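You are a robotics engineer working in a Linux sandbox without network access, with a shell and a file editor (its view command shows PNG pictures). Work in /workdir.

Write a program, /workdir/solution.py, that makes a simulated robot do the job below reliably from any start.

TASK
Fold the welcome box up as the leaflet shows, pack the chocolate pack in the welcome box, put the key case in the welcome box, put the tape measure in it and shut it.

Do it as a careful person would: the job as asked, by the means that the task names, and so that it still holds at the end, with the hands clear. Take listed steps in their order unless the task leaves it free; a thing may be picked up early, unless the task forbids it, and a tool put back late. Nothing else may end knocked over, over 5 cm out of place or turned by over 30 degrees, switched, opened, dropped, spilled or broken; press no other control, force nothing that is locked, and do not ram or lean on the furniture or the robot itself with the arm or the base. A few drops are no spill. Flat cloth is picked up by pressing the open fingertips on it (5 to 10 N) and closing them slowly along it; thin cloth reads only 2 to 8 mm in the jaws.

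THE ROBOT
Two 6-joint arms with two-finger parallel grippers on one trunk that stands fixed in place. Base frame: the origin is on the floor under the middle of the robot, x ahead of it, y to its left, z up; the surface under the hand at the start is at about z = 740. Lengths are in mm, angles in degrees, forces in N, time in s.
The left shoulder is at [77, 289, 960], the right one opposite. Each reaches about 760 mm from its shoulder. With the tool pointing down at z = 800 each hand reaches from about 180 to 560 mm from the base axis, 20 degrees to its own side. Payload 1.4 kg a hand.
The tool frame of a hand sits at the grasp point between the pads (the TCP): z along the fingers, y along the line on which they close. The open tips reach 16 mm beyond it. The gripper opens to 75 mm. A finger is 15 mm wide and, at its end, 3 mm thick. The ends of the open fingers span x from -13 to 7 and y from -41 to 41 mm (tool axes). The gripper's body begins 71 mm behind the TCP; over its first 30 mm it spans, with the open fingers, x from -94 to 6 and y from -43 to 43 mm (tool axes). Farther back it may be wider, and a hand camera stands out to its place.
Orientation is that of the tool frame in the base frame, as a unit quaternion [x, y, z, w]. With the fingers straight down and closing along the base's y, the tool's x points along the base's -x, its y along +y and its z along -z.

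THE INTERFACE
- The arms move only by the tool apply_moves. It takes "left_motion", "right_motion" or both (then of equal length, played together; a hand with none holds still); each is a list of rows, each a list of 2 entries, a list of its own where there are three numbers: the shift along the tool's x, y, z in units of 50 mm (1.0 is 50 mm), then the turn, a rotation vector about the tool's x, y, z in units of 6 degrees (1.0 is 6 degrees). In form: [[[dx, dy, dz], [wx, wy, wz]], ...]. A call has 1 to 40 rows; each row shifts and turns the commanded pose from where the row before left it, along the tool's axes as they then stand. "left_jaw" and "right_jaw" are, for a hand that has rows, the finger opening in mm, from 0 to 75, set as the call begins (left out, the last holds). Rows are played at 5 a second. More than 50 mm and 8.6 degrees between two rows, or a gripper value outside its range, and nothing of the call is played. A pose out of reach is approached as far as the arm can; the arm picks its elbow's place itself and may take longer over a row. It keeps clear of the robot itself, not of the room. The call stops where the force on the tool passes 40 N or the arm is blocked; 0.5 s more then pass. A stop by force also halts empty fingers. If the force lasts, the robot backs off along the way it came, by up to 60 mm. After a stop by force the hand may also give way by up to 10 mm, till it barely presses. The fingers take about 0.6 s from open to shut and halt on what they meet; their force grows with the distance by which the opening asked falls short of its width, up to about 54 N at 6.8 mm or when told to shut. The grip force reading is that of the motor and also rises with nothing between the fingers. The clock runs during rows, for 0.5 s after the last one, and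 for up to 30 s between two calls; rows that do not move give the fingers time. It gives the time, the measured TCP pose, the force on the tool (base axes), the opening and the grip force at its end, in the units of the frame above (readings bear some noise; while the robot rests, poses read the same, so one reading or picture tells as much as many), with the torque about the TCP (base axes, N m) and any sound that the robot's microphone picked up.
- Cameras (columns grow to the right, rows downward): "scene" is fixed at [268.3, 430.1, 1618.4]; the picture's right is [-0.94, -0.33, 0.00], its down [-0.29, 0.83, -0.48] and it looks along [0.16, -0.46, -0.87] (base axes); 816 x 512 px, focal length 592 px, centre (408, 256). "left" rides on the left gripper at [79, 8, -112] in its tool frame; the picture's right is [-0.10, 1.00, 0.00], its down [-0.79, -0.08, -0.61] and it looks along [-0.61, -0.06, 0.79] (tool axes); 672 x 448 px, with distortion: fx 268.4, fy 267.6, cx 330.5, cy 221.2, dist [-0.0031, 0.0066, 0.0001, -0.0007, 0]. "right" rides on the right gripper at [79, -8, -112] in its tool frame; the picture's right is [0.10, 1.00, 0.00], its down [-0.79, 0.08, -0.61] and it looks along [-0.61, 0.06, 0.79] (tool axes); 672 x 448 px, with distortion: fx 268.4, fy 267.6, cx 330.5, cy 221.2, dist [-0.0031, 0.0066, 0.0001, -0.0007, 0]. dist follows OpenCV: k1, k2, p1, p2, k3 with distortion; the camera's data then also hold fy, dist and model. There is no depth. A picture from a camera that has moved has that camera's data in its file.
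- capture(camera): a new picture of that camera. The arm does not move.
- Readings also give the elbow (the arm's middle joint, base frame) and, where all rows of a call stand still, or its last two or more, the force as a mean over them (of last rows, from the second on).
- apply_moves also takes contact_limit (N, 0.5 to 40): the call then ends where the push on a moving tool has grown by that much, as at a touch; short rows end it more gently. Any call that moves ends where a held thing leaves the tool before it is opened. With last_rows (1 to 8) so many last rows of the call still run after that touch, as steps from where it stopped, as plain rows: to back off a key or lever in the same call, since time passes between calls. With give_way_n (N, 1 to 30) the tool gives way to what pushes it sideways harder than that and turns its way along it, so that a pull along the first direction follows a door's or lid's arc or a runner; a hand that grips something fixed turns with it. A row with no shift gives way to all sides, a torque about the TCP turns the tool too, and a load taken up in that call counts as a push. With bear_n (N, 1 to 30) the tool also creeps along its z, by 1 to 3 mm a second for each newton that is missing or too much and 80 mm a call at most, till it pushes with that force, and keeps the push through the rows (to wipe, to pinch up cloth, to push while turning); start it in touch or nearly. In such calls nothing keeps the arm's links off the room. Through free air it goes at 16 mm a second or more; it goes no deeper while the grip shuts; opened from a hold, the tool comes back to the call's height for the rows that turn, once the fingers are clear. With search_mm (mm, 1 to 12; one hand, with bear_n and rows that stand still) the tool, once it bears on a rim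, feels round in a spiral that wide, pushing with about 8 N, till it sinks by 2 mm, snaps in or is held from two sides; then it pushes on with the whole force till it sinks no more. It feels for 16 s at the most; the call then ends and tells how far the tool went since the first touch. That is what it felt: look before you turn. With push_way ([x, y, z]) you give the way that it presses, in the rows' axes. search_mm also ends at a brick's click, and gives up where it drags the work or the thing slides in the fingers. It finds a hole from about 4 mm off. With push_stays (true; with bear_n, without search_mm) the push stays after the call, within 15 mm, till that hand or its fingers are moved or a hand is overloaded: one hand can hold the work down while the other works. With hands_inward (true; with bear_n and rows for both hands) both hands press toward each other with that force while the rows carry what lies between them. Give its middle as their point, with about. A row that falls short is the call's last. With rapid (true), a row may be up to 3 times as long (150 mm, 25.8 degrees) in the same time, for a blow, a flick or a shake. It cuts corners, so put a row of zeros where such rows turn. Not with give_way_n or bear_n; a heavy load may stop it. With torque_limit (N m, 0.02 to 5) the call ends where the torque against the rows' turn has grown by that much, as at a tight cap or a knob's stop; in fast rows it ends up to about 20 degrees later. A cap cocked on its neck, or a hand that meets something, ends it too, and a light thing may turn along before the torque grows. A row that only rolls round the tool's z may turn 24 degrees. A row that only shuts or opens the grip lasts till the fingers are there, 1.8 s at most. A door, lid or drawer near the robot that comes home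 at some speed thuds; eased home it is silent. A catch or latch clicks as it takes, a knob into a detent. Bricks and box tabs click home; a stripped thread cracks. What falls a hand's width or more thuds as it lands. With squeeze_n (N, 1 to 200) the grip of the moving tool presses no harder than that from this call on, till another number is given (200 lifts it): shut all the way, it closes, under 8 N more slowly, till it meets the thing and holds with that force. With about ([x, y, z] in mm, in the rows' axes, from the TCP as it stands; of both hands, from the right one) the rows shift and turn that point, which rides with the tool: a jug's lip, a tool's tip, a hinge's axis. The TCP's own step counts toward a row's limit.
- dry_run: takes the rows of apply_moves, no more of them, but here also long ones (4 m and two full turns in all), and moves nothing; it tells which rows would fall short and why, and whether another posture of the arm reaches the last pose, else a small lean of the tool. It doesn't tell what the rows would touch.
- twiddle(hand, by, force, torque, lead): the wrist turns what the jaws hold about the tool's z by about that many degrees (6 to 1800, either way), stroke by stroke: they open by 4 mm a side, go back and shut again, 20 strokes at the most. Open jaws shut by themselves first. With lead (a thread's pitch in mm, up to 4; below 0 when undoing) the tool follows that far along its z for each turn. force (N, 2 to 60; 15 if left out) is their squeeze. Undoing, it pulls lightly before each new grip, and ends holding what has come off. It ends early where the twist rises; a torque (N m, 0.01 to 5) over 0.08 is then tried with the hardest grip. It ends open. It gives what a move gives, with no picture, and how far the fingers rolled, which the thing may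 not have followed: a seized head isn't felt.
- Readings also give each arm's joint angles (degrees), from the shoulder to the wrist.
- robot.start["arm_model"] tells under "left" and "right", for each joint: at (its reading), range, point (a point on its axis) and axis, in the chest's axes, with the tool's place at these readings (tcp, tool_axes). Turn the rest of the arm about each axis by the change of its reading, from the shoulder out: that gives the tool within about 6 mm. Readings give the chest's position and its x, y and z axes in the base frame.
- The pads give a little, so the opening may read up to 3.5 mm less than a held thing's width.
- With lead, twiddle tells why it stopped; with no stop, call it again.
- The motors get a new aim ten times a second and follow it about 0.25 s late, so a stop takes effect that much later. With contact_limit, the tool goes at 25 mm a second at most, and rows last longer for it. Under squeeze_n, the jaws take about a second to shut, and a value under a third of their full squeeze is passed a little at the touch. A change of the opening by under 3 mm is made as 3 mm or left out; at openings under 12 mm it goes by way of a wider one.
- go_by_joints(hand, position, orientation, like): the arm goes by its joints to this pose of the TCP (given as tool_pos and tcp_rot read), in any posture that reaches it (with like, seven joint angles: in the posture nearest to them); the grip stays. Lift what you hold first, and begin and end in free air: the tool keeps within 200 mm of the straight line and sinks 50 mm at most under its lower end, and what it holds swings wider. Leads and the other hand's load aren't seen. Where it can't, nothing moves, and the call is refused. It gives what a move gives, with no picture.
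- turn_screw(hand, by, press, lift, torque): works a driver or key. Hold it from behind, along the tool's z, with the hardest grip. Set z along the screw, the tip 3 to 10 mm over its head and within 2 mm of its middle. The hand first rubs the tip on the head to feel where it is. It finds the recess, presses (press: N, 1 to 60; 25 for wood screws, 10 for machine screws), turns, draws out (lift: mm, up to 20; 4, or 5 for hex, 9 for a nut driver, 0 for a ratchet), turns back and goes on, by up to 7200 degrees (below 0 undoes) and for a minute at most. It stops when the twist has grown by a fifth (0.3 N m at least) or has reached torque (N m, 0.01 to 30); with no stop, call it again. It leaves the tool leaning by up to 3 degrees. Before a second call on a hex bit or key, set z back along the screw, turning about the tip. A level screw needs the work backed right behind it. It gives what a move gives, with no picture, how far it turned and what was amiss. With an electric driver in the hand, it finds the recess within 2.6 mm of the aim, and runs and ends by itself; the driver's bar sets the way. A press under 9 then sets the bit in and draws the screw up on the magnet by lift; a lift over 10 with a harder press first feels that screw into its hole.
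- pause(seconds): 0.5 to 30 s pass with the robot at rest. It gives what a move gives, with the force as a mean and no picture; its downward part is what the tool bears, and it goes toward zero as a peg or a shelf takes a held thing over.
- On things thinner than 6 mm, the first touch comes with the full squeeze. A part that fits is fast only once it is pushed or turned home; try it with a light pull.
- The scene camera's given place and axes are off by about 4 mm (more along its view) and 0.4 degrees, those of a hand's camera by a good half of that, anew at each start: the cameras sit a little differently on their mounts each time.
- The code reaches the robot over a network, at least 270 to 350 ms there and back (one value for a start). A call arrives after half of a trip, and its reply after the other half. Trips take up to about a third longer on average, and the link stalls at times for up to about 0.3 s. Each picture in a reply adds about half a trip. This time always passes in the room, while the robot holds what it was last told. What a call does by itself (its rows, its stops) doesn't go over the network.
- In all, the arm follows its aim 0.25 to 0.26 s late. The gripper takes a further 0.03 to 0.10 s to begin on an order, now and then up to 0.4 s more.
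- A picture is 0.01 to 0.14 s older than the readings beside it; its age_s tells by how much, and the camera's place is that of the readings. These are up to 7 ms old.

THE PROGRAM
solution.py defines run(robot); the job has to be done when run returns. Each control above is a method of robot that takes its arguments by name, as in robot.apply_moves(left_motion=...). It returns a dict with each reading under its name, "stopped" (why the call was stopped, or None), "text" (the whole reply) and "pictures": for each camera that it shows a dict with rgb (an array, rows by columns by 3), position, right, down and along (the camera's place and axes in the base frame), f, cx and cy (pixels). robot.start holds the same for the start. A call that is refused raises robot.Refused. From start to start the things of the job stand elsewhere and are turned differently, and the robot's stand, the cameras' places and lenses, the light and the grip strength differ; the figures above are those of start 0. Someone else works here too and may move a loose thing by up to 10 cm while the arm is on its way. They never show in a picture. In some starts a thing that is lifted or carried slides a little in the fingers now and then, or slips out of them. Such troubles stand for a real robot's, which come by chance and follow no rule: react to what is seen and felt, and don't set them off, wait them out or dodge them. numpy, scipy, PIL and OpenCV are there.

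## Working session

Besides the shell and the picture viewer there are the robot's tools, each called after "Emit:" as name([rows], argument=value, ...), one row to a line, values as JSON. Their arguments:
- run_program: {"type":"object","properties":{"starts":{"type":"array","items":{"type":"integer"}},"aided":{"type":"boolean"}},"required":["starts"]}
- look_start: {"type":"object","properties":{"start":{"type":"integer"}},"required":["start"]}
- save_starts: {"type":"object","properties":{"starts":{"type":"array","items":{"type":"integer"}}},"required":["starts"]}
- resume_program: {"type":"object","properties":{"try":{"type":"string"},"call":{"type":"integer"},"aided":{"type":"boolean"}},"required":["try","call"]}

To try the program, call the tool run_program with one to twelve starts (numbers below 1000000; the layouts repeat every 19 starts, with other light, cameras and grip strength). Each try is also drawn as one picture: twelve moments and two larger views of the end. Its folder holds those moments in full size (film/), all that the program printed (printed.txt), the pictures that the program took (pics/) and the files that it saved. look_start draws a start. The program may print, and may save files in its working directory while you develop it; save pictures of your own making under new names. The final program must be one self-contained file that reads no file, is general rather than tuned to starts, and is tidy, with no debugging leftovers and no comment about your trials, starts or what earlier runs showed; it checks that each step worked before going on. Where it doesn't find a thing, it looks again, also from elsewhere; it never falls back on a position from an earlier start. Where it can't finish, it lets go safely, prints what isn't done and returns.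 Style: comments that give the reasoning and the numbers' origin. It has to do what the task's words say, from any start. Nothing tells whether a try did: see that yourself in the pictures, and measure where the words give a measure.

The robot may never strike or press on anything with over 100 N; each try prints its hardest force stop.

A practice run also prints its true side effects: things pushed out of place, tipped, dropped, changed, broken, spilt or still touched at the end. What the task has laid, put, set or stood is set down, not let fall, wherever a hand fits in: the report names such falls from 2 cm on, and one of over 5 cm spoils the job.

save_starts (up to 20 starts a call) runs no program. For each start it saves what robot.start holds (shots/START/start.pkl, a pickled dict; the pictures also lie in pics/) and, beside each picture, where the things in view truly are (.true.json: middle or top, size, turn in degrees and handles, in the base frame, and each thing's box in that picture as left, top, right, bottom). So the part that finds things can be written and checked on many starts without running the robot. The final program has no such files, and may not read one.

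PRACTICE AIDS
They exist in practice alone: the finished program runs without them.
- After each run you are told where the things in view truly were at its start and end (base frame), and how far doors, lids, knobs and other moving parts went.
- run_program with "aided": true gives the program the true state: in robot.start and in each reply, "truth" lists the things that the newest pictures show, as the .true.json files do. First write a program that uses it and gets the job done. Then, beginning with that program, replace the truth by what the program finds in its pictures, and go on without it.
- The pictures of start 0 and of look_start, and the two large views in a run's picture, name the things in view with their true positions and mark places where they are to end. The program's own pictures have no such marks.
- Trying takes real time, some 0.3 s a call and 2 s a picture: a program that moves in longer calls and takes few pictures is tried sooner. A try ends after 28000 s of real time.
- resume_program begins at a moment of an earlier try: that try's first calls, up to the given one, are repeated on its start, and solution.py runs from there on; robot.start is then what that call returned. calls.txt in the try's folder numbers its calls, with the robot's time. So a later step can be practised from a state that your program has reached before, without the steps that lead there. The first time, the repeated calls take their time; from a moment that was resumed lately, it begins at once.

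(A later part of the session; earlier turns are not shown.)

```bash
cd /workdir; cat dev/p/60_survey.py dev/p/70_slide.py dev/p/75_across.py
```

```text
# ---------------------------------------------------------------- finding the blank and calibrating on it

PARK = {h: tip_at([270, 400 * SIDE[h], 930], attitude(-20 * SIDE[h])) for h in HANDS}


def view_of(target, rotation, height):
    """The tool pose from which the hand's camera sees `target` above the fingers, the tips `height` over the table."""
    line = rotation @ unit([-0.33, 0, 0.95])
    lens = rotation @ (np.array([79.0, 0, -112]) - TIP)
    rise = TABLE + height + lens[2] - target[2]
    return tip_at(np.asarray(target) + line * rise / line[2] - lens, rotation)


def calibrate(rig, hand):
    """Picture the blank from postures like those of the work, to learn this arm's hidden errors."""
    side = SIDE[hand]
    views = [((30, 20), 170, -45, 0, 0), ((20, 60), 110, -10, 0, -30), ((0, 60), 90, -95, 5, 0), ((-40, -40), 80, -60, 10, 25),
             ((60, -60), 90, -40, 25, -20), ((80, 80), 70, -20, 25, 0), ((-30, 130), 60, -70, -10, -15), ((0, 130), 70, 15, 5, -40)]
    for number, ((u, v), height, yaw, pitch, roll) in enumerate(views):
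        target = carry(rig.belief.box(), [u, side * v, 0])
        for extra in (0, 10, 20, 30):
            T = view_of(target, attitude(side * yaw, pitch + extra, side * roll), height)
            if rig.reach(hand, [between(rig.goal[hand], T, t) for t in (0.3, 0.6, 1)]) > 5:
                break
        else:
            continue
        rig.move({hand: T}, 160, jaws={hand: 0 if number else 75}, wait=2)
        picture = rig.look(hand)
        if number == 0:
            shift = fit_fingers(picture)
            log(hand, 'camera shift', shift)
            if shift is not None:
                rig.camera[hand] = pose(shift) @ CAMERA_MOUNT[hand]
        count = rig.sight_blank(picture)
        log(hand, number, extra, count, rig.last_fit, rig.belief.mean[-3:])
    rig.move({hand: PARK[hand]}, 180)


def survey(rig):
    rig.move(dict(PARK), 180)
    picture = rig.look("scene")
    place, worth = find_blank(picture, picture.given)
    rig.belief.box_moved(0, 0, place)
    log(place, worth, rig.sight_blank(picture), rig.belief.mean[-3:])
    for hand in HANDS:
        calibrate(rig, hand)


# ---------------------------------------------------------------- sliding the blank about

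def resting(point, rotation, opening=0.0):
    """The tool pose whose lowest fingertip corner is at the height of `point`, the tips' middle right above it."""
    T = tip_at(point, rotation)
    T[2, 3] += 5.5 * abs(rotation[2, 0]) + (3 + opening / 2) * abs(rotation[2, 1])
    return T


def needed_pitch(hand, point):
    """Straight down, a hand reaches 480 mm from its shoulder; leaning gains 4 mm a degree. This keeps 50 mm in hand."""
    return max(0.0, (np.hypot(point[0] - 60, point[1] - 300 * SIDE[hand]) - 430) / 4)


def swing_places(start, goal):
    """The blank's way from one place to another. It turns before it goes farther out, to keep its lid off the leaflet."""
    return [start + [t * t, t, t] * (goal - start) for t in np.linspace(0, 1, 13)]


def swing_blank(rig, goal):
    """Turn and shift the flat blank between two fingertips that stand in opposite corners of its outline."""
    start = place_of(rig.belief.box())
    way = np.sign(goal[2])
    near = "left" if way > 0 else "right"

    def through(*stations):
        paths = {hand: [] for hand in HANDS}
        for place, inward, height in stations:
            for hand in HANDS:
                corner = np.array([way * (65.0 - 0.4 * inward), 159.0 - inward, 0]) * SIDE[hand]
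                point = carry(box_at(place), corner + [0, 0, height])
                paths[hand].append(resting(point, attitude(-60 * way if hand == near else 0, needed_pitch(hand, point))))
        return paths

    rig.travel(through((start, -14, 50)), jaws=dict.fromkeys(HANDS, 0))
    rig.move(through((start, -14, 8)))
    rig.settle(*HANDS)
    # The card is 2.7 mm thick, so the tips must stay right on the table: 3 N hold them there.
    rig.move(through((start, -14, 0), (start, 8, 0)), 40, push=dict.fromkeys(HANDS, [-3 * UP] * 2))
    state(rig, 'in')  # dev
    rig.move(through(*[(place, 8, 0) for place in swing_places(start, goal)[1:]]), 90)
    line = rig.tip("left") - rig.tip("right")
    place = np.r_[(rig.tip("left") + rig.tip("right"))[:2] / 2,
                  np.degrees(np.arctan2(line[1], line[0]) - np.arctan2(159, way * 65))]
    rig.belief.box_moved(4, 2, place)
    state(rig, 'there')  # dev
    rig.move(through((place, -10, 2), (place, -10, 70)), 100, push=dict.fromkeys(HANDS, np.zeros((2, 3))))


def shift_box(rig, goal):
    """Slide the box toward `goal` by its front wall, as far as a wrist can turn in one go."""
    start, front = place_of(rig.belief.box()), rig.angles["front"]

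    def grip(hand, yaw, share, rise=0.0):
        # The fingers lie along the wall, 18 mm below its top and beside the notch in its middle.
        B = box_at(start + share * (goal - start))
        point = [-HALF_DEPTH - (50 + rise) * cosd(front), 30 * SIDE[hand], (50 + rise) * sind(front)]
        return B @ tip_at(point, turn([0, front - 90, 0]) @ attitude(yaw, 12 * (yaw * SIDE[hand] < 0)))

    def span(hand, yaw):
        rooms = [rig.posture(hand, grip(hand, yaw, share, rise))[1] for share in np.linspace(0, 1, 11) for rise in (0, 45)]
        return np.sum(np.minimum.accumulate(rooms)[1::2] > 6) - 1

    hands = HANDS if abs(start[2]) < 25 else ["left" if start[2] < 0 else "right"]
    hand, yaw = max([(h, y * SIDE[h]) for h in hands for y in (-90, 90)], key=lambda choice: span(*choice))
    share = span(hand, yaw) / 10
    if share <= 0:
        raise Snag("the front wall is out of reach")
    rig.travel({hand: [grip(hand, yaw, 0, 60)]}, jaws={hand: 44})
    rig.move({hand: grip(hand, yaw, 0)}, 100)
    rig.move({}, jaws={hand: 0}, wait=3)
    state(rig, 'pinch %.1f' % rig.width(hand), [hand])  # dev
    if rig.width(hand) < 1:
        raise Snag("the fingers missed the front wall")
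    rig.move({hand: [grip(hand, yaw, t * share) for t in np.linspace(0, 1, 7)[1:]]}, 120)
    rig.belief.box_moved(5, 4, start + share * (goal - start))
    rig.move({}, jaws={hand: 30}, wait=2)
    rig.move({hand: rig.eased(hand, grip(hand, yaw, share, 60))})


# ---------------------------------------------------------------- folding about a crease that lies on the table

PINCH = 22.0     # how far the fingers reach over a flap's end to hold it


class Across:
    """The upright plane across a crease. w runs outward on the side of `hand`, z up; the jaws close within the plane."""

    def __init__(self, rig, hand, outward, along=0.0):
        box = rig.belief.box()
        self.hand, self.side = hand, SIDE[hand]
        self.out = box[:3, :3] @ np.array([*outward, 0.0])
        self.origin = box[:3, 3] + along * np.cross(self.out, UP) * self.side
        self.yaw = np.degrees(np.arctan2(self.out[1], self.out[0])) - 90 * self.side

    def at(self, w, z, elevation, pitch=0.0, outer=0.0):
        """The hand comes in from outside at `elevation`; the point `outer` mm toward its outer finger is at (w, z)."""
        return tip_at(self.origin + self.force(w, z), attitude(self.yaw, pitch, self.side * (elevation - 90)),
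                      TIP + [0, self.side * outer, 0])

    def force(self, w, z):
        return w * self.out + z * UP

    def polar(self, hinge, radius, angle, elevation, pitch=0.0):
        return self.at(hinge + radius * cosd(angle), CARD / 2 + radius * sind(angle), elevation, pitch)

    def arc(self, hinge, stations, moment, pitch=0.0, pull=0.0, behind=4.0):
        """Poses and pushes that swing a panel through stations of (angle, radius, elevation), the tips `behind` it."""
        poses, pushes = [], []
        for first, last in zip(stations, stations[1:]):
            count = int(np.ceil(max(abs(last[0] - first[0]) / 8, abs(last[1] - first[1]) / 40, 1)))
            for angle, radius, elevation in np.linspace(first, last, count + 1)[1:]:
                c, s = cosd(angle), sind(angle)
                poses.append(self.at(hinge + radius * c + behind * s, CARD / 2 + radius * s - behind * c, elevation, pitch))
                press = moment * min(1, angle / 18) / radius
                pushes.append(self.force(pull * c - press * s, pull * s + press * c))
        return poses, pushes


def lift_edge(rig, plane, hinge, length, thrust, top):
    """Bend a flat flap up by `top` degrees, so that it keeps a gap for a finger.

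    One finger stands on the table and thrusts against the flap's cut edge; friction then lifts the edge with it."""
    hand, half = plane.hand, 17.0
    edge = hinge + length

    def on_edge(angle):
        return plane.at(hinge + (length - angle / 10) * cosd(angle), length * sind(angle), 82 - angle / 2, 0, half)

    def push(angle):
        lift = 300 / length * min(1, angle / 16)      # an unbroken crease takes about 300 N mm
        return plane.force(-thrust * cosd(angle) - lift * sind(angle), lift * cosd(angle) - thrust * sind(angle))

    rig.travel({hand: plane.at(edge + 14, 50, 84, 0, half)}, jaws={hand: 2 * half})
    rig.move({hand: plane.at(edge + 12, 8, 84, 0, half)})
    rig.settle(hand)
    rig.move({hand: [plane.at(edge + 8, -1, 82, 0, half), plane.at(edge - 3, -1, 82, 0, half)]}, 30)
    rig.move({hand: on_edge(0)}, push={hand: plane.force(-thrust, -0.5)})
    state(rig, 'thrust', [hand])  # dev
    angles = np.linspace(0, top, 7)[1:]
    rig.move({hand: [on_edge(a) for a in angles]}, 60, push={hand: [push(a) for a in angles]})
    state(rig, 'lifted', [hand])  # dev
    rig.wait(3)
    rig.move({hand: plane.at(edge + 20, length * sind(top), 60, 6, half)}, 100, push={hand: np.zeros(3)})
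    state(rig, 'let go', [hand])  # dev


def pinch_edge(rig, plane, hinge, length):
    """Scoop up a flap whose edge stands off the table; gives the angle at which it is held."""
    hand, half, edge = plane.hand, 27.0, hinge + length
    rig.travel({hand: plane.at(edge + 24, 25, 45, 12, half + 3)}, 140, jaws={hand: 2 * half})
    rig.move({hand: [plane.at(edge + 14, 2, 40, 12, half + 3), plane.at(edge - 14, 2, 38, 12, half + 3),
                     plane.at(edge - 16, 12, 35, 12, half + 3)]}, 70)
    state(rig, 'under', [hand])  # dev
    angle = np.degrees(np.arcsin(33 / (length - PINCH)))
    rig.move({hand: plane.polar(hinge, length - PINCH, angle, 33, 12)}, 40, jaws={hand: 0}, wait=4)
    return angle


def take_flap(rig, plane, hinge, length, last, thrust, top):
    """Pinch the free end of the row of panels that ends with `last`. Gives its radius and angle about the hinge."""
    hand = plane.hand
    outward = rig.belief.box()[:3, :3].T @ plane.out
    P = panel_poses(rig.angles)[last]
    end, along = carry(P, (hinge + length - PINCH) * outward + CARD / 2 * UP), P[:3, :3] @ outward
    radius = np.hypot(end @ outward - hinge, end[2])
    angle = np.degrees(np.arctan2(end[2], end @ outward - hinge))
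    if end[2] > 36:
        slope = max(33, np.degrees(np.arctan2(along[2], along @ outward)))
        T = plane.polar(hinge, radius, angle, min(slope, 85), 12)
        rig.travel({hand: rig.eased(hand, T @ pose([0, 0, -60]))}, jaws={hand: 64})
        rig.move({hand: T}, 80)
        rig.move({}, jaws={hand: 0}, wait=4)
    else:
        radius = length - PINCH
        for attempt in range(3):
            if attempt or end[2] < 12:
                lift_edge(rig, plane, hinge, length, thrust + attempt, top + 3 * attempt)
            angle = pinch_edge(rig, plane, hinge, length)
            state(rig, 'pinch %.1f' % rig.width(hand), [hand])  # dev
            if rig.width(hand) > 1:
                break
    if rig.width(hand) < 1:
        raise Snag("the fingers missed the flap")
    return radius, angle


def swing_flap(rig, plane, hinge, radius, angles, moment=0.0):
    """Swing a pinched flap through these angles. The hand lies along it, but no flatter than the table lets it."""
    stations = [(a, radius, np.interp(a, [10, 35, 60, 88, 100], [33, 37, 58, 82, 88])) for a in angles]
    poses, pushes = plane.arc(hinge, stations, moment, 12, 3 * (moment > 0), 0)
    rig.move({plane.hand: poses}, 120, push={plane.hand: pushes})
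```

```bash
cd /workdir; cat dev/p/80_walls.py
```

```text
# ---------------------------------------------------------------- the walls

# Folded card keeps about 0.58 of the greatest angle at which it was held, once it has been held for three times its
# creep time of 4 s. So a wall that is to stand upright has to be bent almost flat and kept there.
SET_TIME = 12.0


def crosswise(rig):
    """The planes across the back and the front crease while the box stands turned, each worked by the hand on its side."""
    behind = "left" if place_of(rig.belief.box())[2] > 0 else "right"
    return Across(rig, behind, (1, 0)), Across(rig, OTHER[behind], (-1, 0), -24)


def overbend(rig, plane, stations, moment, pitch):
    """Push the front or back wall over with shut fingertips, let it take its set and ease it back."""
    hand = plane.hand
    poses, pushes = plane.arc(HALF_DEPTH, stations, moment, pitch)
    rig.move({hand: poses}, 100, push={hand: pushes})
    state(rig, 'over')  # dev
    rig.wait(SET_TIME)
    state(rig, 'held')  # dev
    poses, pushes = plane.arc(HALF_DEPTH, [stations[-1], (120, 55, 42), (66, 55, 30)], 0, pitch)
    rig.move({hand: poses}, 120, push={hand: pushes})


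def fold_back(rig):
    """Fold the back wall up: first by the lid's far end, then right over with the fingertips."""
    back, front = crosswise(rig)
    far, near = back.hand, front.hand
    holder = Across(rig, near, (-1, 0))
    rig.travel({near: holder.at(14, 60, 45)}, jaws={near: 0})
    rig.move({near: holder.at(14, 12, 45)})
    rig.hold_down(near, holder.at(14, 1, 45, outer=3), 20)
    if rig.angles["back"] < 28:
        radius, angle = take_flap(rig, back, HALF_DEPTH, WALL + LID + TUCK, "tuck", 8, 29)
        rig.angles["back"] = 36
        swing_flap(rig, back, HALF_DEPTH, radius, [angle, 35, 60, 88], 340)
        state(rig, 'swung')  # dev
        swing_flap(rig, back, HALF_DEPTH, radius, [88, 60, 50])
        rig.move({}, jaws={far: 30}, wait=2)
        rig.move({far: back.polar(HALF_DEPTH, radius + 55, 48, 48, 12)})
    begin = max(27, rig.angles["back"] - 20)
    rig.travel({far: [back.at(315, 140, 42, 10), back.at(270, 55, 26, 10)]}, jaws={far: 0})
    rig.move({far: back.arc(HALF_DEPTH, [(begin - 1, 55, 26), (begin, 55, 26)], 0, 10)[0]}, 140)
    state(rig, 'behind')  # dev
    rig.angles.update(back=85, lid=-3)
    stations = [(55, 55, 26), (80, 55, 32), (100, 55, 42), (135, 55, 52), (160, 53, 58)]
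    overbend(rig, back, [(begin, 55, 26)] + [s for s in stations if s[0] > begin], 340, 10)
    rig.let_up()
    rig.move({far: [back.at(170, 70, 34, 10), back.at(240, 130, 50, 10)], near: [holder.at(30, 25, 45), holder.at(120, 120, 55)]}, 160)
    rig.belief.box_moved(5, 3)


def fold_front(rig):
    """Fold the front wall up. It is too short to be lifted by its edge, so the blank is tipped back by its lid first."""
    back, front = crosswise(rig)
    far, near = back.hand, front.hand
    holder = Across(rig, far, (1, 0), -24)
    rig.travel({near: [front.at(165, 50, 32), front.at(150, 5, 30)]}, jaws={near: 0})
    if rig.angles["front"] < 20:
        radius, angle = take_flap(rig, back, HALF_DEPTH, WALL + LID + TUCK, "tuck", 8, 29)
        swing_flap(rig, back, HALF_DEPTH, radius, [angle, angle - 25])
        state(rig, 'tipped')  # dev
        begin = 14
        rig.move({near: front.at(114, 4, 30)}, 80)
        swing_flap(rig, back, HALF_DEPTH, radius, [angle - 25, angle - 4])
        rig.move({}, jaws={far: 30}, wait=2)
        rig.move({far: rig.eased(far, back.polar(HALF_DEPTH, radius + 50, angle - 4, angle - 4, 12))})
        state(rig, 'let go')  # dev
    else:
        begin = rig.angles["front"] - 12
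        rig.move({near: front.arc(HALF_DEPTH, [(begin - 1, 55, 30), (begin, 55, 30)], 0)[0]}, 80)
        rig.travel({far: rig.eased(far, holder.at(170, 275, 70, 10))})
    inward = [rig.eased(far, T) for T in (holder.at(25, 275, 80, 10), holder.at(10, 140, 86, 5))] + [holder.at(14, 12, 84, 5)]
    rig.move({far: inward}, 160, jaws={far: 0})
    rig.hold_down(far, holder.at(16, 1, 83, 5), 22)
    state(rig, 'hold')  # dev
    rig.angles["front"] = 85
    stations = [(40, 55, 30), (75, 55, 32), (100, 55, 40), (160, 55, 42)]
    overbend(rig, front, [(begin, 55, 30)] + [s for s in stations if s[0] > begin], 240, 0)
    rig.let_up()
    rig.move({near: [front.at(135, 60, 40), front.at(170, 120, 65)]}, 160)
    rig.move({far: inward[::-1] + [rig.eased(far, holder.at(200, 275, 75, 10))]}, 160)
    rig.belief.box_moved(4, 2)


def fold_ears(rig, hand):
    """Fold in the ears on one side that stand out, while the other hand holds the floor down."""
    other = OTHER[hand]

    def holder(v, z):
        return rig.belief.box() @ pose([5, 0, z], turn([0, -12, 0])) @ sided(other, (0, v, 0), -90, 20)

    def behind_ear(wall, angle, pitch, elevation, radius=38.0):
        """The tips 5 mm behind the ear, low on it so that the hand passes under the lid's wing; and the push there."""
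        P = panel_poses({wall: rig.angles[wall], f"left {wall} ear": angle})[f"left {wall} ear"]
        up = HALF_DEPTH + np.interp(angle, [90, 130], [18, 13])
        point = carry(P, [up if wall == "back" else -up, 100 + radius, CARD / 2 - 5])
        return inbox(rig, hand, point, 0, pitch, elevation), (box_vector(rig, hand, 2.2 * P[:3, 2]) - 0.5 * UP) * (angle > 0)

    rig.travel({other: holder(25, 110)}, jaws={other: 0})
    rig.move({other: holder(25, 12)}, 140)
    rig.hold_down(other, holder(25, 3), 18)
    rig.travel({hand: inbox(rig, hand, (0, 225, 70), 0, 5, 45)}, jaws={hand: 0})
    for wall, way in (("back", 1), ("front", -1)):
        name = f"{hand} {wall} ear"
        if rig.angles[name] >= EAR_IN:
            continue
        angles = [-25, -10, 10, 30, 50, 70, 90, 110, 130, 150, 160]
        # Behind the back ear the hand has to lean forward as it comes round, to stay off the back wall.
        leans = [(np.interp(a, [30, 90, 150], [0, 20, 32]), np.interp(a, [30, 150], [38, 32])) if way > 0 else (0, 42) for a in angles]
        poses, pushes = zip(*[behind_ear(wall, a, *lean) for a, lean in zip(angles, leans)])
        rig.move({hand: [inbox(rig, hand, (85 * way, 205, 45), 0, 0, 40), inbox(rig, hand, (95 * way, 175, 22), 0, 0, 40), poses[0]]}, 160)
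        rig.angles[name] = 92
        rig.move({hand: list(poses[1:])}, 120, push={hand: pushes[1:]})
        state(rig, 'ear', [hand])  # dev
        rig.wait(8)
        path = [*poses[-2:4:-1], behind_ear(wall, 60, *leans[5], 70)[0], inbox(rig, hand, (0, 205, 55), 0, 8, 42)]
        rig.move({hand: path}, 160, push={hand: np.zeros((len(path), 3))})
    rig.let_up()
    rig.move({other: [holder(25, 20), holder(25, 120)]}, 160)
    rig.move({hand: inbox(rig, hand, (-20, 230, 120), -20, 10, 65)}, 160)
    rig.belief.box_moved(4, 2)


def roll_side(rig, hand):
    """Fold the outer side wall up, roll its inner wall over the ears and press it down till its tabs click."""
    other = OTHER[hand]
    plane = Across(rig, hand, (0, SIDE[hand]))

    def holder(z):
        return inbox(rig, other, (-5, 58, z), 0, 25, 82)

    def behind_inner(outer, roll, elevation, opening, pitch=20.0, radius=48.0):
        """The inner finger 3 mm behind the inner wall, which is rolled by `roll` from the outer one; and the wall's normal."""
        P = panel_poses({"left outer": outer, "left top": roll / 2, "left inner": roll / 2})["left inner"]
        point = carry(P, [0, 179.2 + radius, CARD / 2 - 3])
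        return plane.at(*point[1:], elevation, pitch, -opening / 2), plane.force(*P[1:3, 2])

    rig.travel({other: holder(110)}, jaws={other: 0})
    rig.move({other: holder(15)}, 140)
    rig.hold_down(other, holder(5), 18)
    if rig.angles[hand + " outer"] < 40:
        radius, angle = take_flap(rig, plane, HALF_WIDTH, SIDE_FLAP, hand + " inner", 7, 18)
        rig.angles[hand + " outer"] = 50
        swing_flap(rig, plane, HALF_WIDTH, radius, [angle, 35, 60, 88], 200)
        state(rig, 'swung', [hand])  # dev
        rig.wait(5)
        swing_flap(rig, plane, HALF_WIDTH, radius, [88, 60, 56])
        rig.move({}, jaws={hand: 30}, wait=1)
        rig.move({hand: plane.polar(HALF_WIDTH, 170, 56, 56, 12)})
    rig.travel({hand: behind_inner(40, 10, 42, 70, radius=95)[0]}, jaws={hand: 70})
    rig.move({hand: behind_inner(40, 10, 36, 70)[0]})
    state(rig, 'behind', [hand])  # dev
    # The inner finger rolls the wall over; the outer one ends up behind the outer wall and keeps it upright.
    rig.angles.update({hand + " outer": 90, hand + " top": 90, hand + " inner": 90})
    for stations, force in ((((55, 12, 38), (68, 18, 44), (80, 22, 50), (88, 30, 50)), 1.5), (((87, 45, 52), (86, 60, 55), (86, 75, 62)), 3)):
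        poses, normals = zip(*[behind_inner(*s, 70) for s in stations])
        rig.move({hand: list(poses)}, 80, push={hand: force * np.array(normals)})
        state(rig, 'roll', [hand])  # dev
    for station in ((87, 90, 70, 66), (88, 105, 80, 62), (89, 120, 88, 56, 28), (90, 135, 90, 47, 36), (90, 150, 90, 36, 42)):
        rig.move({hand: behind_inner(*station)[0]}, 60, jaws={hand: station[3]}, push={hand: -2.5 * UP})
    state(rig, 'rolled %.1f' % rig.width(hand), [hand])  # dev
    rig.move({hand: astride(rig, hand, 92, 28)}, 60, jaws={hand: 28}, push={hand: np.zeros(3)})
    lock_side(rig, hand)
    rig.let_up()
    rig.move({other: [holder(30), holder(120)]}, 140)
    rig.belief.box_moved(4, 2)


def astride(rig, hand, v, z):
    """The jaws astride the side wall and leaning along it, so that their slanted part can press on its top."""
    return inbox(rig, hand, (28, v, z), 0, 45)


def lock_side(rig, hand):
    """Squeeze the doubled side wall and press it down, which seats the inner wall's two tabs in the floor."""
    clicks = rig.clicks
    rig.move({hand: astride(rig, hand, 98, 26)}, 60, jaws={hand: 17}, wait=2)
    rig.move({hand: astride(rig, hand, 99, 21)}, push={hand: -12 * UP})
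    for opening in (12, 8):
        rig.move({}, jaws={hand: opening}, wait=4)
    state(rig, 'squeezed %.1f' % rig.width(hand), [hand])  # dev
    rig.move({}, push={hand: np.zeros(3)})
    rig.move({}, jaws={hand: 24}, wait=2)
    rig.move({hand: astride(rig, hand, 100, 19)}, push={hand: -20 * UP})
    state(rig, 'pressed', [hand])  # dev
    rig.move({}, push={hand: np.zeros(3)})
    rig.move({hand: [astride(rig, hand, 100, 45), inbox(rig, hand, (10, 105, 110), 0, 30)]}, 100)
    rig.locked[hand] += rig.clicks - clicks
```

```bash
cd /workdir; cat dev/p/85_items.py
```

```text
# ---------------------------------------------------------------- the things to be packed

def item_outline(name, place):
    length, width = ITEMS[name][:2]
    return carry(box_at(place), np.array([[1, 1, 0], [-1, 1, 0], [-1, -1, 0], [1, -1, 0]]) * [length / 2, width / 2, 0])[:, :2]


def grip_at(point, yaw, pitch):
    return resting(point, attitude(yaw, pitch))


def choose_grip(rig, name, place):
    """The hand, yaw and pitch that take the thing across its width with the least lean; None if it is out of reach."""
    length, width = ITEMS[name][:2]
    hand = "left" if place[1] > rig.belief.box()[1, 3] else "right"
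    poses = panel_poses(rig.angles)
    points, _, owners = edge_points(PANELS, 15, True)
    card = carry(rig.belief.box(), [carry(poses[owner], point) for point, owner in zip(points, owners)])
    best = (0, None)
    for pitch in (10, 20, 30, 40):
        for yaw in (place[2] + np.arange(0, 360, 90 if length == width else 180) + 180) % 360 - 180:
            low, high = (grip_at([*place[:2], TABLE + z], yaw, pitch) for z in (3, 60))
            room = min(rig.posture(hand, low)[1], rig.posture(hand, high)[1], 16)
            # The corners of the gripper's body and the camera have to stay off the box.
            body = carry(low, [[x, y, -70] for x in (-94, -45, 6) for y in (-60, 60)] + [[90, 0, -115]])
            clear = min(np.linalg.norm(body[:, None] - card, axis=2).min(), 35)
            worth = room - 2 - pitch / 10 + (clear - 35) / 4 + 9
            if room > 3 and worth > best[0]:
                best = (worth, (hand, yaw, pitch))
    return best[1]


def rake(rig, name, place, to):
    """Pull a thing that lies too far out toward `to`, with the half open fingers set down behind it."""
    hand = "left" if place[1] > rig.belief.box()[1, 3] else "right"
    way = unit(np.r_[place[:2] - to, 0])
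    behind = ((item_outline(name, place) - place[:2]) @ way[:2]).max()
    yaw, stroke = np.degrees(np.arctan2(way[1], way[0])), np.linalg.norm(place[:2] - to)

    def fork(distance, height):
        return grip_at([*(place[:2] + distance * way[:2]), TABLE + height], yaw, pitch)

    for pitch in range(20, 61, 5):
        if min(rig.posture(hand, fork(behind + 32, z))[1] for z in (3, 45)) > 5:
            break
    rig.travel({hand: [rig.eased(hand, fork(0, 130)), fork(behind + 32, 45)]}, jaws={hand: 28})
    rig.move({hand: [fork(behind + 32, 4), fork(behind + 8 - stroke, 4), fork(behind + 22 - stroke, 6)]}, 70)
    rig.move({hand: fork(behind + 22 - stroke, 60)})
    rig.travel({hand: rig.eased(hand, fork(-stroke, 150))})


def pick(rig, name, free):
    """Take a thing and lift it by 3 cm. Gives the hand and its pitch; `free` maps the room on the table."""
    width, squeeze = ITEMS[name][1:3]
    place = find_item(rig, name)
    for _ in range(6):
        grip = choose_grip(rig, name, place)
        if grip is None:
            rake(rig, name, place, free.spot(name, place))
            place = find_item(rig, name)
            continue
        hand, yaw, pitch = grip
        hover = grip_at([*place[:2], TABLE + 60], yaw, pitch)
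        far = np.linalg.norm(gap(rig.goal[hand], hover)[:3]) > 40 or np.linalg.norm(gap(rig.goal[hand], hover)[3:]) > 30
        rig.travel({hand: [rig.eased(hand, pose(60 * UP) @ hover)] * int(far) + [hover]}, jaws={hand: 75}, wait=1)
        # The thing may have been moved meanwhile, so it only counts as found when it is seen from right above.
        seen = sight_item(rig, name, rig.look(hand))
        if seen is None:
            place = find_item(rig, name)
            continue
        step = 90 if ITEMS[name][0] == width else 180
        yaw += (seen[2] - yaw + step / 2) % step - step / 2
        moved, place = np.linalg.norm(seen[:2] - place[:2]), seen
        rig.items[name] = place
        if moved < 20 and abs(yaw - grip[1]) < 15:
            break
    else:
        raise Snag(f"the {name} could not be reached")
    rig.move({hand: grip_at([*place[:2], TABLE + 26], yaw, pitch)})
    rig.settle(hand, within=1.2)
    rig.move({hand: grip_at([*place[:2], TABLE + 3], yaw, pitch)}, 60)
    rig.move({hand: rig.goal[hand]}, jaws={hand: 0}, wait=12, squeeze_n=squeeze)
    state(rig, 'grip %.1f %.1f' % (rig.width(hand), rig.reply[hand + '_grip_force']), [hand])  # dev
    if abs(rig.width(hand) - width + 1) > 5:
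        raise Snag(f"the fingers missed the {name}")
    rig.move({hand: pose(27 * UP) @ rig.goal[hand]}, 80, holding=True)
    check_held(rig, hand, name)
    return hand, pitch


def check_held(rig, hand, name):
    if rig.width(hand) < ITEMS[name][1] - 7:
        raise Snag(f"the {name} slipped out of the fingers")


def set_down(rig, hand, name, T, rise):
    """Lower the held thing from just above T until it lies, let it go and rise."""
    rig.settle(hand, within=1.2)
    check_held(rig, hand, name)
    rig.move({hand: pose(-2 * UP) @ T}, 30)
    state(rig, 'down', [hand])  # dev
    rig.move({}, jaws={hand: ITEMS[name][1] + 9}, wait=3)
    rig.move({hand: [pose(20 * UP) @ T, rig.eased(hand, pose(rise * UP) @ T)]}, squeeze_n=200)


class FreeRoom:
    """A map of the table that tells how far each place is from everything that the box and the hands will sweep."""

    CELL, CORNER = 4.0, np.array([0.0, -800.0])

    def __init__(self, rig, outlines, nearest):
        self.rig, self.outlines, self.nearest = rig, outlines, nearest

    def distances(self, outlines):
        free = np.ones((250, 400), np.uint8)
        for outline in outlines:
            cv2.fillPoly(free, [np.round((outline - self.CORNER) / self.CELL).astype(np.int32)[:, ::-1]], 0)
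        return self.CELL * cv2.distanceTransform(free, cv2.DIST_L2, 5)

    def in_the_way(self, name):
        return (self.distances(self.outlines)[self.distances([item_outline(name, self.rig.items[name])]) == 0] < 16).any()

    def spot(self, name, place):
        """The nearest place that is clear for this thing and within easy reach."""
        others = [item_outline(other, p) for other, p in self.rig.items.items() if other != name]
        x, y = self.CELL * np.mgrid[:250, :400] + self.CORNER[:, None, None]
        room = np.minimum(self.distances(self.outlines), self.distances(others) - 12) - np.hypot(*ITEMS[name][:2]) / 2
        reach = np.hypot(x - 60, y - 300 * np.sign(place[1] - self.rig.belief.box()[1, 3]))
        lack = np.maximum(22 - room, 0) + np.maximum(reach - 450, 0) + np.maximum(self.nearest - x, 0)
        best = np.unravel_index((np.hypot(x - place[0], y - place[1]) + 20 * lack).argmin(), x.shape)
        return np.array([x[best], y[best]])


def swept_outlines(start, turned, home):
    """What the blank and the fingers that lift its flaps cover of the table while it is folded."""
    def drawn(place, lines):
        return [carry(box_at(place), [[*p[:2], 0] for p in line])[:, :2] for line in lines]

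    flat = [line for *_, line in PANELS.values()]
    sides = [line for name, (*_, line) in PANELS.items() if name.split()[-1] in ("floor", "outer", "top", "inner")]
    outlines = drawn(turned, [[(300, -45), (365, -45), (365, 45), (300, 45)]])
    outlines += drawn(home, [[(-45, -305), (45, -305), (45, 305), (-45, 305)]])
    for place in swing_places(start, turned):
        outlines += drawn(place, flat)
    for place in np.linspace(turned, home, 10):
        outlines += drawn(place, sides)
    return outlines


def set_aside(rig, name, free):
    """Move a thing out of the blank's way, carrying it low."""
    hand, pitch = pick(rig, name, free)
    spot = free.spot(name, rig.items[name])
    yaw = np.degrees(np.arctan2(spot[1] - 300 * SIDE[hand], spot[0] - 60)) - 30 * SIDE[hand]
    T = grip_at([*spot, TABLE + 3], yaw, pitch)
    carry_level(rig, hand, [pose(27 * UP) @ T, pose(10 * UP) @ T])
    set_down(rig, hand, name, T, 130)
    rig.items[name] = np.array([*spot, yaw])


def carry_level(rig, hand, stops):
    """Carry a thing by way of these poses; the hand only turns about the upright, and never through its blind side."""
    path, last = [], rig.goal[hand]
    for T in stops:
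        was, now = [(np.degrees(np.arctan2(-P[0, 1], P[1, 1])) + 40 * SIDE[hand] + 180) % 360 for P in (last, T)]
        for t in (0.25, 0.5, 0.75, 1):
            path.append(rig.eased(hand, tip_at((1 - t) * carry(last, TIP) + t * carry(T, TIP),
                                               turn(t * (now - was) * UP) @ last[:3, :3]), 2))
        last = T
    rig.move({hand: path}, 130, holding=True)


def pack(rig, name, free):
    """Lay a thing along the middle of the box, on top of those that are in it."""
    hand, pitch = pick(rig, name, free)
    here = rig.tip(hand)

    def over(v, z):
        return grip_at(carry(rig.belief.box(), [4, v * SIDE[hand], z]), place_of(rig.belief.box())[2] - 90 * SIDE[hand], pitch)

    # The thing is brought low to the box's side and lifted only there, so that it would not fall far.
    beside = np.clip(carry(inv(rig.belief.box()), here)[1] * SIDE[hand], 0, 200)
    height = CARD + THICKNESS * len(rig.packed) + 3
    carry_level(rig, hand, [over(max(beside, 185), 32), over(max(beside, 185) - 10, 96), over(0, 96), over(0, height + 14)])
    set_down(rig, hand, name, over(0, height), 105 - height)
    del rig.items[name]
```

```bash
cd /workdir; cat dev/p/90_lid.py dev/p/99_run.py dev/stub.py dev/dbg.py
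```

```text
# ---------------------------------------------------------------- the lid

def lid_frame(lid):
    """In the box's frame: the origin on the lid's crease, z along the lid and x out of its outer face."""
    return pose([HALF_DEPTH, 0, WALL + CARD / 2], turn([0, -lid, 0]))


def tuck_frame(lid, tuck):
    return lid_frame(lid) @ pose([0, 0, LID], turn([0, -tuck, 0]))


def both(function):
    return {hand: function(hand) for hand in HANDS}


def open_lid(rig):
    """Bend the lid back, out of the way of the hands that pack."""
    hand, other = HANDS

    def holder(z):
        return inbox(rig, other, (-5, 58, z), 0, 25, 82)

    def against(lid):
        return inbox(rig, hand, carry(lid_frame(lid), [-7, 50, 100]), 0, 40, 78)

    rig.travel({other: holder(110), hand: inbox(rig, hand, (-20, 120, 180), 0, 40, 78)}, jaws=dict.fromkeys(HANDS, 0))
    rig.move({other: holder(15), hand: against(rig.angles["lid"] + 15)})
    rig.hold_down(other, holder(5), 15)
    angles = np.linspace(rig.angles["lid"], -50, 5)
    rig.angles["lid"] = -22
    rig.move({hand: [against(a) for a in angles]}, 100, push={hand: [box_vector(rig, hand, 2 * lid_frame(a)[:3, 0]) for a in angles]})
    rig.wait(8)
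    rig.move({hand: [against(a) for a in (-30, -10, 10)]}, push={hand: np.zeros((3, 3))})
    rig.let_up()
    rig.move({other: [holder(20), holder(120)], hand: [against(10), inbox(rig, hand, (-10, 150, 180), 0, 30, 78)]}, 160)
    rig.belief.box_moved(4, 2)


def swing_wings(rig):
    """Pinch both wings and fold them in. The hands' pulls cancel, so the box needs no holding."""
    lid = rig.angles["lid"]
    begin = both(lambda hand: rig.angles[hand + " wing"] + 8)

    def wing(hand, angle, lid, radius=20.0, along=45.0):
        point = (-radius * sind(angle), 92.5 + radius * cosd(angle), along)
        return rig.belief.box() @ lid_frame(lid) @ sided(hand, point, max(angle, 24) - 90, 58)

    rig.travel(both(lambda h: wing(h, begin[h], lid, 90, 70)), jaws=dict.fromkeys(HANDS, 50))
    rig.move(both(lambda h: wing(h, begin[h], lid)), 80)
    rig.move({}, jaws=dict.fromkeys(HANDS, 0), wait=4)
    state(rig, 'pinch %.1f %.1f' % (rig.width('left'), rig.width('right')))  # dev
    if min(rig.width(hand) for hand in HANDS) < 1:
        raise Snag("the fingers missed a wing")
    rig.angles.update({"lid": 3, "left wing": 52, "right wing": 52})
    rig.move(both(lambda h: [wing(h, a, lid) for a in np.linspace(begin[h], 98, 7)[1:]]), 140, push=dict.fromkeys(HANDS, -2 * UP))
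    # The lid is brought upright on the way, where the next step reaches it best.
    rig.move(both(lambda h: [wing(h, 98, a) for a in np.linspace(lid, 16, 4)[1:]]), 80, push=dict.fromkeys(HANDS, -3 * UP))
    state(rig, 'up')  # dev
    rig.wait(7)
    rig.move(both(lambda h: [wing(h, a, 6) for a in (85, 70, 55)]), 150, push=dict.fromkeys(HANDS, np.zeros(3)))
    rig.move({}, jaws=dict.fromkeys(HANDS, 24), wait=2)
    rig.move(both(lambda h: wing(h, 55, 6, 80, 70)))
    rig.belief.box_moved(5, 3)


def clamp_wings(rig):
    """Squeeze each wing almost flat against the lid between the jaws, so that it then stands square."""
    lid = rig.angles["lid"]

    def clamp(hand, depth, opening, space, yaw, lid=lid):
        """The tips `depth` past the lid's side edge, the rear finger `space` behind the lid."""
        middle = space - opening / 2
        point = (depth * sind(yaw) + middle * cosd(yaw), 92.5 - depth * cosd(yaw) + middle * sind(yaw), 64)
        return rig.belief.box() @ lid_frame(lid) @ sided(hand, point, yaw - 90, 57)

    rig.travel(both(lambda h: clamp(h, -70, 46, 0, 10)), jaws=dict.fromkeys(HANDS, 46))
    rig.move(both(lambda h: clamp(h, -45, 46, 12, -10)))
    rig.move(both(lambda h: [clamp(h, -10, 46, 12, -10), clamp(h, 12, 46, 12, -10), clamp(h, 32, 46, 8, -2)]), 60)
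    state(rig, 'in')  # dev
    rig.angles.update({"lid": 8, "left wing": 90, "right wing": 90})
    for opening in (36, 28, 22):
        rig.move(both(lambda h: clamp(h, 32, opening, 2, 0)), 60, jaws=dict.fromkeys(HANDS, opening), wait=2)
    rig.move(both(lambda h: clamp(h, 32, 22, 2, 0, 12)), 100)
    state(rig, 'clamped')  # dev
    rig.wait(SET_TIME)
    rig.move(both(lambda h: clamp(h, 32, 40, 5, 0, 10)), jaws=dict.fromkeys(HANDS, 40), wait=2)
    rig.move(both(lambda h: [clamp(h, -15, 40, 5, 0, 10), clamp(h, -60, 40, 0, 0, 10)]), 80)
    rig.belief.box_moved(5, 3)


def crease_tuck(rig):
    """Fold the tuck flap. The lid is leant back as the flap comes down, or the wrist could not follow it."""
    hand, other = HANDS
    lid, tuck = rig.angles["lid"], rig.angles["tuck"]

    def on_front(z):
        return inbox(rig, other, (-HALF_DEPTH, 45, z), -90, 25)

    def on_tuck(lid, tuck, v=60.0, radius=33.0):
        return rig.belief.box() @ tuck_frame(lid, tuck) @ sided(hand, (0, v, radius), -90, 36)

    rig.travel({other: on_front(105), hand: on_tuck(lid, tuck, 125, 75)}, jaws={other: 30, hand: 50})
    rig.move({other: on_front(50), hand: on_tuck(lid, tuck)}, 100)
    rig.move({}, jaws=dict.fromkeys(HANDS, 0), wait=4)
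    state(rig, 'pinch %.1f %.1f' % (rig.width('left'), rig.width('right')))  # dev
    if min(rig.width(h) for h in HANDS) < 1:
        raise Snag("the fingers missed the tuck flap or the front wall")
    rig.angles.update(lid=-2, tuck=46)
    stations = [s for s in ((9, 20), (2, 40), (-6, 60), (-15, 80), (-24, 100)) if s[1] > tuck + 8]
    rig.move({hand: [on_tuck(*s) for s in stations]}, 100)
    state(rig, 'creased')  # dev
    rig.wait(8)
    rig.move({hand: [on_tuck(-15, 80), on_tuck(-4, 62)]}, 140)
    rig.move({}, jaws={hand: 30, other: 24}, wait=2)
    rig.move({hand: on_tuck(-4, 62, 125, 75), other: on_front(110)})
    rig.belief.box_moved(4, 2)


def shut_lid(rig):
    """Close the lid with the open jaws astride the tuck's crease: one finger keeps the flap bent in while the other
    brings the lid down. The second hand stands behind the back wall, or the box would slide away."""
    hand, other = HANDS

    def fork(point, opening, tilt, finger):
        """The front (-1) or rear (1) fingertip on `point`, the line of the jaws rising by `tilt` toward the back."""
        middle = point - finger * opening / 2 * np.array([cosd(tilt), 0, sind(tilt)])
        return inbox(rig, hand, (middle[0], 10, middle[2] + 3.5), -90, 40, 90 + tilt)

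    def on_tuck(lid, tuck, opening, radius=34.0, off=2.0):
        return fork(carry(tuck_frame(lid, tuck), [off, 0, radius]), opening, 15, -1)

    def on_lid(lid, off=1.5):
        return fork(carry(lid_frame(lid), [off, 0, 65]), 75, 10, 1)

    def press(lid, tuck, newtons):
        return box_vector(rig, hand, -newtons * tuck_frame(lid, tuck)[:3, 0])

    def backstop(u, v, z):
        return rig.belief.box() @ pose([u, 0, z], turn([0, 15, 0])) @ sided(other, (0, v, 0), -80, 45)

    def resist():
        return box_vector(rig, other, (np.clip(rig.firmer(other) @ rig.belief.box()[:3, 0], -7, 0), 0, 0))

    begin = np.array([rig.angles["lid"], rig.angles["tuck"]])
    rig.travel({hand: [inbox(rig, hand, (0, 140, 270), -90, 50), on_tuck(*begin, 60, 30, 35)],
                other: [backstop(70, 200, 140)]}, jaws={hand: 60, other: 0})
    stations = np.linspace([*begin, 0], [43, 68, 2.6], 5)
    rig.angles.update(lid=90, tuck=90)
    rig.move({hand: [on_tuck(*s[:2], 60) for s in stations]}, 70, push={hand: [press(*s) for s in stations]})
    state(rig, 'half', [hand])  # dev
    rig.move({other: [backstop(80, 120, 70), backstop(80, 10, 58), backstop(67, 10, 58)]})
    rig.move({hand: [on_tuck(44, 85, 60), on_tuck(45, 100, 60)]}, 60,
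             push={hand: [press(44, 85, 3.5), press(45, 100, 4.5)], other: box_vector(rig, other, (-3, 0, 0))})
    state(rig, '100')  # dev
    # The flap's end clears the front wall at a lid angle of 54 to 58 degrees if it is bent by 108 or more.
    for lid, tuck, radius, opening, extra in ((46, 111, 34, 60, (0.8, 0, 0)), (48, 112, 34, 46, (0, 0, 0)), (56, 111, 34, 43, (0, 0, -0.5)),
                                              (63, 111, 32, 43, (0, 0, -0.5)), (70, 109, 29, 43, (0, 0, -0.5))):
        rig.move({hand: on_tuck(lid, tuck, opening, radius)}, 50, jaws={hand: opening}, wait=1,
                 push={hand: rig.firmer(hand) + box_vector(rig, hand, extra), other: resist()})
        state(rig, str((lid, tuck)))  # dev
    rig.move({hand: on_lid(70)}, 50, jaws={hand: 75}, push={hand: -4 * UP, other: np.zeros(3)}, wait=1)
    rig.move({hand: [on_lid(a) for a in (76, 83, 90)]}, 60, push={hand: [-6 * UP] * 3})
    rig.move({}, push={hand: -14 * UP})
    state(rig, 'pressed')  # dev
    rig.wait(SET_TIME)
    rig.move({}, push={hand: np.zeros(3)})
    rig.move({hand: on_lid(90, 70), other: backstop(88, 70, 90)}, 80)
    rig.belief.box_moved(6, 4)


# ---------------------------------------------------------------- the job

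WALL_UP, EAR_IN, WING_IN = 78, 80, 84     # least angles at which the next fold still clears these panels


def achieve(rig, what, done, step, look=inspect, tries=4):
    """Repeat a step until a look shows it done."""
    for _ in range(tries):
        if done():
            return
        log('>>', what)  # dev
        mark(rig, what)  # dev
        try:
            step()
        except Snag as snag:
            print(f"{what}: {snag}; trying again")
            log('SNAG', snag)  # dev
            back_off(rig)
            rig.belief.box_moved(15, 8)
        look(rig)
    if not done():
        raise GiveUp(what)


def stands_at(rig, goal, shift, angle):
    miss = abs(place_of(rig.belief.box()) - goal)
    return miss[:2].max() < shift and miss[2] < angle


def fold_box(rig, turned, home):
    angles = rig.angles
    achieve(rig, "turning the blank", lambda: stands_at(rig, turned, 25, 8), lambda: swing_blank(rig, turned))
    achieve(rig, "folding the back wall", lambda: angles["back"] >= WALL_UP, lambda: fold_back(rig))
    achieve(rig, "folding the front wall", lambda: angles["front"] >= WALL_UP, lambda: fold_front(rig))
    achieve(rig, "turning the box back", lambda: stands_at(rig, home, 15, 6), lambda: shift_box(rig, home), tries=6)
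    for hand in HANDS:
        achieve(rig, f"folding the {hand} ears", lambda: min(angles[f"{hand} {wall} ear"] for wall in ("front", "back")) >= EAR_IN,
                lambda: fold_ears(rig, hand))
    for hand in HANDS:
        achieve(rig, "straightening the box", lambda: stands_at(rig, home, 22, 8), lambda: shift_box(rig, home))
        achieve(rig, f"rolling the {hand} side wall", lambda: rig.locked[hand] >= 2, lambda: roll_side(rig, hand))


def close_box(rig, home):
    angles = rig.angles

    def wings():
        return min(angles[hand + " wing"] for hand in HANDS)

    def straighten():
        achieve(rig, "straightening the box", lambda: stands_at(rig, home, 15, 5), lambda: shift_box(rig, home))

    straighten()
    achieve(rig, "folding the wings", lambda: wings() >= 35, lambda: swing_wings(rig))
    straighten()
    achieve(rig, "squaring the wings", lambda: wings() >= WING_IN, lambda: clamp_wings(rig))
    straighten()
    achieve(rig, "folding the tuck flap", lambda: angles["tuck"] >= 36, lambda: crease_tuck(rig))
    achieve(rig, "shutting the lid", lambda: angles["lid"] >= 85, lambda: shut_lid(rig), tries=1)


def job(rig):
    if not hasattr(rig, 'begun'):  # dev
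        survey(rig)
        rig.begun = place_of(rig.belief.box())
        gauge(rig)  # dev
        rig.items, rig.packed = {}, []
        for name in ITEMS:
            find_item(rig, name)
    start = rig.begun
    # The arms fold best about 400 mm ahead; a blank that lies farther out is a sign of a table that begins farther out.
    ahead = max(400.0, start[0] - 45)
    turned, home = np.array([ahead, 0, 90 if start[2] > 0 else -90]), np.array([ahead + 5, 0, 0])
    free = FreeRoom(rig, swept_outlines(start, turned, home), max(300, start[0] - 70))
    if rig.angles['front'] < 20:  # dev
        for name in ITEMS:
            achieve(rig, f"moving the {name} aside", lambda: not free.in_the_way(name), lambda: set_aside(rig, name, free),
                    lambda rig: find_item(rig, name))
    if min(rig.locked.values()) < 2:  # dev
        if rig.angles['back'] > 70: turned = place_of(rig.belief.box())  # dev
        fold_box(rig, turned, home)
    if len(rig.packed) < 3:  # dev
        achieve(rig, "opening the lid", lambda: rig.angles["lid"] < -8, lambda: open_lid(rig))
    free.outlines = [carry(box_at(home), [[-80, -160, 0], [140, -160, 0], [140, 160, 0], [-80, 160, 0]])[:, :2]]
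    for name in ITEMS:
        achieve(rig, f"packing the {name}", lambda: name in rig.packed, lambda: pack(rig, name, free),
                lambda rig: check_packed(rig, name))
    close_box(rig, home)


ITEMS = {"chocolate pack": (110, 50, 8), "key case": (95, 48, 14), "tape measure": (52, 52, 14)}
THICKNESS = 16.0
_NAMES = {'front wall': 'front', 'back wall': 'back', 'lid': 'lid', 'tuck flap': 'tuck'}
for _s in HANDS:
    for _a, _b in (('front ear', 'front ear'), ('back ear', 'back ear'), ('outer wall', 'outer'), ('wall top', 'top'), ('inner wall', 'inner'), ('lid wing', 'wing')): _NAMES[_s + ' ' + _a] = _s + ' ' + _b
def known(rig, name): return rig.robot.known.get(name)
def true_place(rig):
    b = known(rig, 'welcome box'); return np.array([*b['centre'][:2], (b['yaw'] + 90 + 180) % 360 - 180])
def gauge(rig):
    rig.gauge = rig.belief.box() @ inv(box_at(true_place(rig))); log('gauge', place_of(rig.belief.box()) - true_place(rig))
def dump(rig, kind, pictures, **more):
    rig.dumps = getattr(rig, 'dumps', 0) + 1
    d = dict(kind=kind, n=rig.robot.n, gauge=getattr(rig, 'gauge', None), known=dict(rig.robot.known), fresh=dict(rig.robot.fresh), angles=dict(rig.angles), place=place_of(rig.belief.box()),
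             cov=rig.belief.cov[-3:, -3:].copy(), camera=dict(rig.camera), widths={h: rig.width(h) for h in HANDS}, tools={h: rig.where(h) for h in HANDS}, packed=list(getattr(rig, 'packed', [])),
             pictures=[(p.name, {**{k: v for k, v in p.raw.items() if k != 'rgb'}, 'png': cv2.imencode('.png', p.raw['rgb'])[1]}, rig.viewpoint(p)(rig.belief.mean)) for p in pictures], **more)
    pickle.dump(d, open('d%03d_%s.pkl' % (rig.robot.n, kind), 'wb'))
_init = Picture.__init__
def _keep(self, name, data):
    _init(self, name, data); self.raw = data
Picture.__init__ = _keep
def fit_box(rig, pictures):
    dump(rig, 'box', pictures)
    p = place_of(rig.gauge @ box_at(true_place(rig))); was = rig.belief.mean[-1]
    if abs((p[2] - was + 180) % 360 - 180) > 90: p[2] = (p[2] + 360) % 360 - 180
    rig.belief.mean[-3:] = p
    for k, v in _NAMES.items():
        t = known(rig, 'welcome box ' + k)
        if t and rig.robot.fresh['welcome box ' + k] >= rig.robot.n - 1: rig.angles[v] = t['now']
def true_item(rig, name):
    t = known(rig, name); return place_of(rig.gauge @ box_at([*t['centre'][:2], t['yaw']]))
def find_item(rig, name):
    if rig.robot.fresh.get(name, -9) < rig.robot.n: dump(rig, 'find', [rig.look('scene')], name=name)
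    rig.items[name] = true_item(rig, name); return rig.items[name]
def sight_item(rig, name, picture):
    dump(rig, 'item', [picture], name=name)
    return true_item(rig, name) if rig.robot.fresh[name] == rig.robot.n else None
def check_packed(rig, name):
    inspect(rig)
    p = carry(inv(rig.belief.box()), [*true_item(rig, name)[:2], 0]); log(name, known(rig, name), p)
    if abs(p[0]) < 50 and abs(p[1]) < 90: rig.packed.append(name)
def mark(rig, what):
    checkpoint(rig, '%03d' % rig.robot.n)
def run(robot):
    rig = restore(robot) if 'CKPT' in globals() else Rig(Counting(robot))
    try: job(rig)
    except (GiveUp, Snag) as e: log('GAVE UP', repr(e)); print('gave up', e)
    except Exception: log(traceback.format_exc()); raise
    log('end', truth(rig), 't', rig.reply['time_s'])


import pickle, base64, time, traceback
np.set_printoptions(precision=1, suppress=True, linewidth=200)
_LOG = open('log.txt', 'w')
def log(*a):
    print(*a, file=_LOG); _LOG.flush()
class Counting:
    def __init__(s, robot, n=0):
        s._r, s.n, s.start, s.Refused, s.truth, s.calls = robot, n, robot.start, robot.Refused, robot.start.get('truth'), []
        s.known = {t['name']: t for t in s.truth or []}; s.fresh = dict.fromkeys(s.known, n)
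    def __getattr__(s, name):
        f = getattr(s._r, name)
        def call(**kw):
            s.n += 1
            r = f(**kw)
            s.truth = r.get('truth') or s.truth
            for t in r.get('truth') or []: s.known[t['name']] = t; s.fresh[t['name']] = s.n
            if r.get('stopped'): log('   #%d STOPPED' % s.n, r['stopped'])
            ex = [l for l in r['text'].split('\n') if not l.startswith(('time_s', 'left_', 'right_', 'left joints', 'right joints', 'chest', 'taken', 'truth', 'stopped', 'stops so far'))]
            if ex and name != 'capture': log('   #%d' % s.n, ex)
            return r
        return call
_ABB = {'front wall': 'F', 'back wall': 'B', 'lid': 'lid', 'tuck flap': 'tuck'}
for _s in ('left', 'right'):
    for _a, _b in (('front ear', 'fe'), ('back ear', 'be'), ('outer wall', 'o'), ('wall top', 't'), ('inner wall', 'i'), ('lid wing', 'w')): _ABB[_s + ' ' + _a] = _s[0].upper() + _b
def truth(rig):
    tr = rig.robot.truth or []
    d = {_ABB[t['name'][12:]]: round(t['now']) for t in tr if 'now' in t}
    b = [t for t in tr if t['name'] == 'welcome box']
    return ' '.join('%s=%d' % (k, d[k]) for k in _ABB.values() if k in d and d[k] != 0) + (' box %d,%d,%d y%d t%d' % (*b[0]['centre'], b[0]['yaw'] + 90, b[0].get('tilt', 0)) if b else '')
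def vec(v, n=0): return '(' + ','.join('%.*f' % (n, x) for x in v).replace('-0,', '0,') + ')'
def state(rig, label='', hands=HANDS):
    B = inv(rig.belief.box()); s = ''
    for h in hands:
        w = carry(B @ rig.where(h), TIP); g = carry(B @ rig.goal[h], TIP)
        s += ' %s %s d%s F%s' % (h[0].upper(), vec(w), vec(w - g), vec(B[:3, :3] @ rig.load(h), 1))
    log('#%d %s%s | %s' % (rig.robot.n, label, s, truth(rig)))
def snap(rig, label, *cams):
    for c in cams or ('scene',):
        r = rig.robot.capture(camera=c)['pictures'][c]
        cv2.imwrite('s%03d_%s_%s.png' % (rig.robot.n, label, c[0]), r['rgb'][..., ::-1])
    state(rig, label)
def checkpoint(rig, name, extra=None):
    d = {k: v for k, v in rig.__dict__.items() if k not in ('robot', 'reply', 'arms', 'belief')}
    d['reply'] = {k: v for k, v in rig.reply.items() if k not in ('pictures', 'truth')}
    pickle.dump(dict(d=d, arms={h: a.__dict__ for h, a in rig.arms.items()}, belief=rig.belief.__dict__, n=rig.robot.n, extra=extra, known=rig.robot.known), open('ck_%s.pkl' % name, 'wb'))
def restore(robot):
    c = pickle.loads(base64.b64decode(CKPT)); rig = Rig.__new__(Rig); rig.__dict__.update(c['d'])
    rig.robot = Counting(robot, c['n']); rig.arms = {}
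    rig.robot.known = {**c.get('known', {}), **rig.robot.known}; rig.robot.fresh = {**dict.fromkeys(rig.robot.known, 0), **rig.robot.fresh}
    for h, a in c['arms'].items():
        rig.arms[h] = Arm.__new__(Arm); rig.arms[h].__dict__.update(a)
    rig.belief = Belief(); rig.belief.__dict__.update(c['belief']); rig.extra = c['extra']
    if not hasattr(rig, 'clicks'): rig.clicks, rig.astray = 0, True
    if not hasattr(rig, 'push'): rig.push = {h: np.zeros(3) for h in HANDS}
    return rig
def true_angles(rig):
    return {t['name'][12:].replace(' wall', '').replace(' flap', '').replace('wall top', 'top').replace('lid wing', 'wing'): t['now'] for t in rig.robot.truth if 'now' in t}
def true_box(rig):
    b = [t for t in rig.robot.truth if t['name'] == 'welcome box'][0]
    return pose([*b['centre'][:2], TABLE], turn([0, 0, b['yaw'] + 90]))
```

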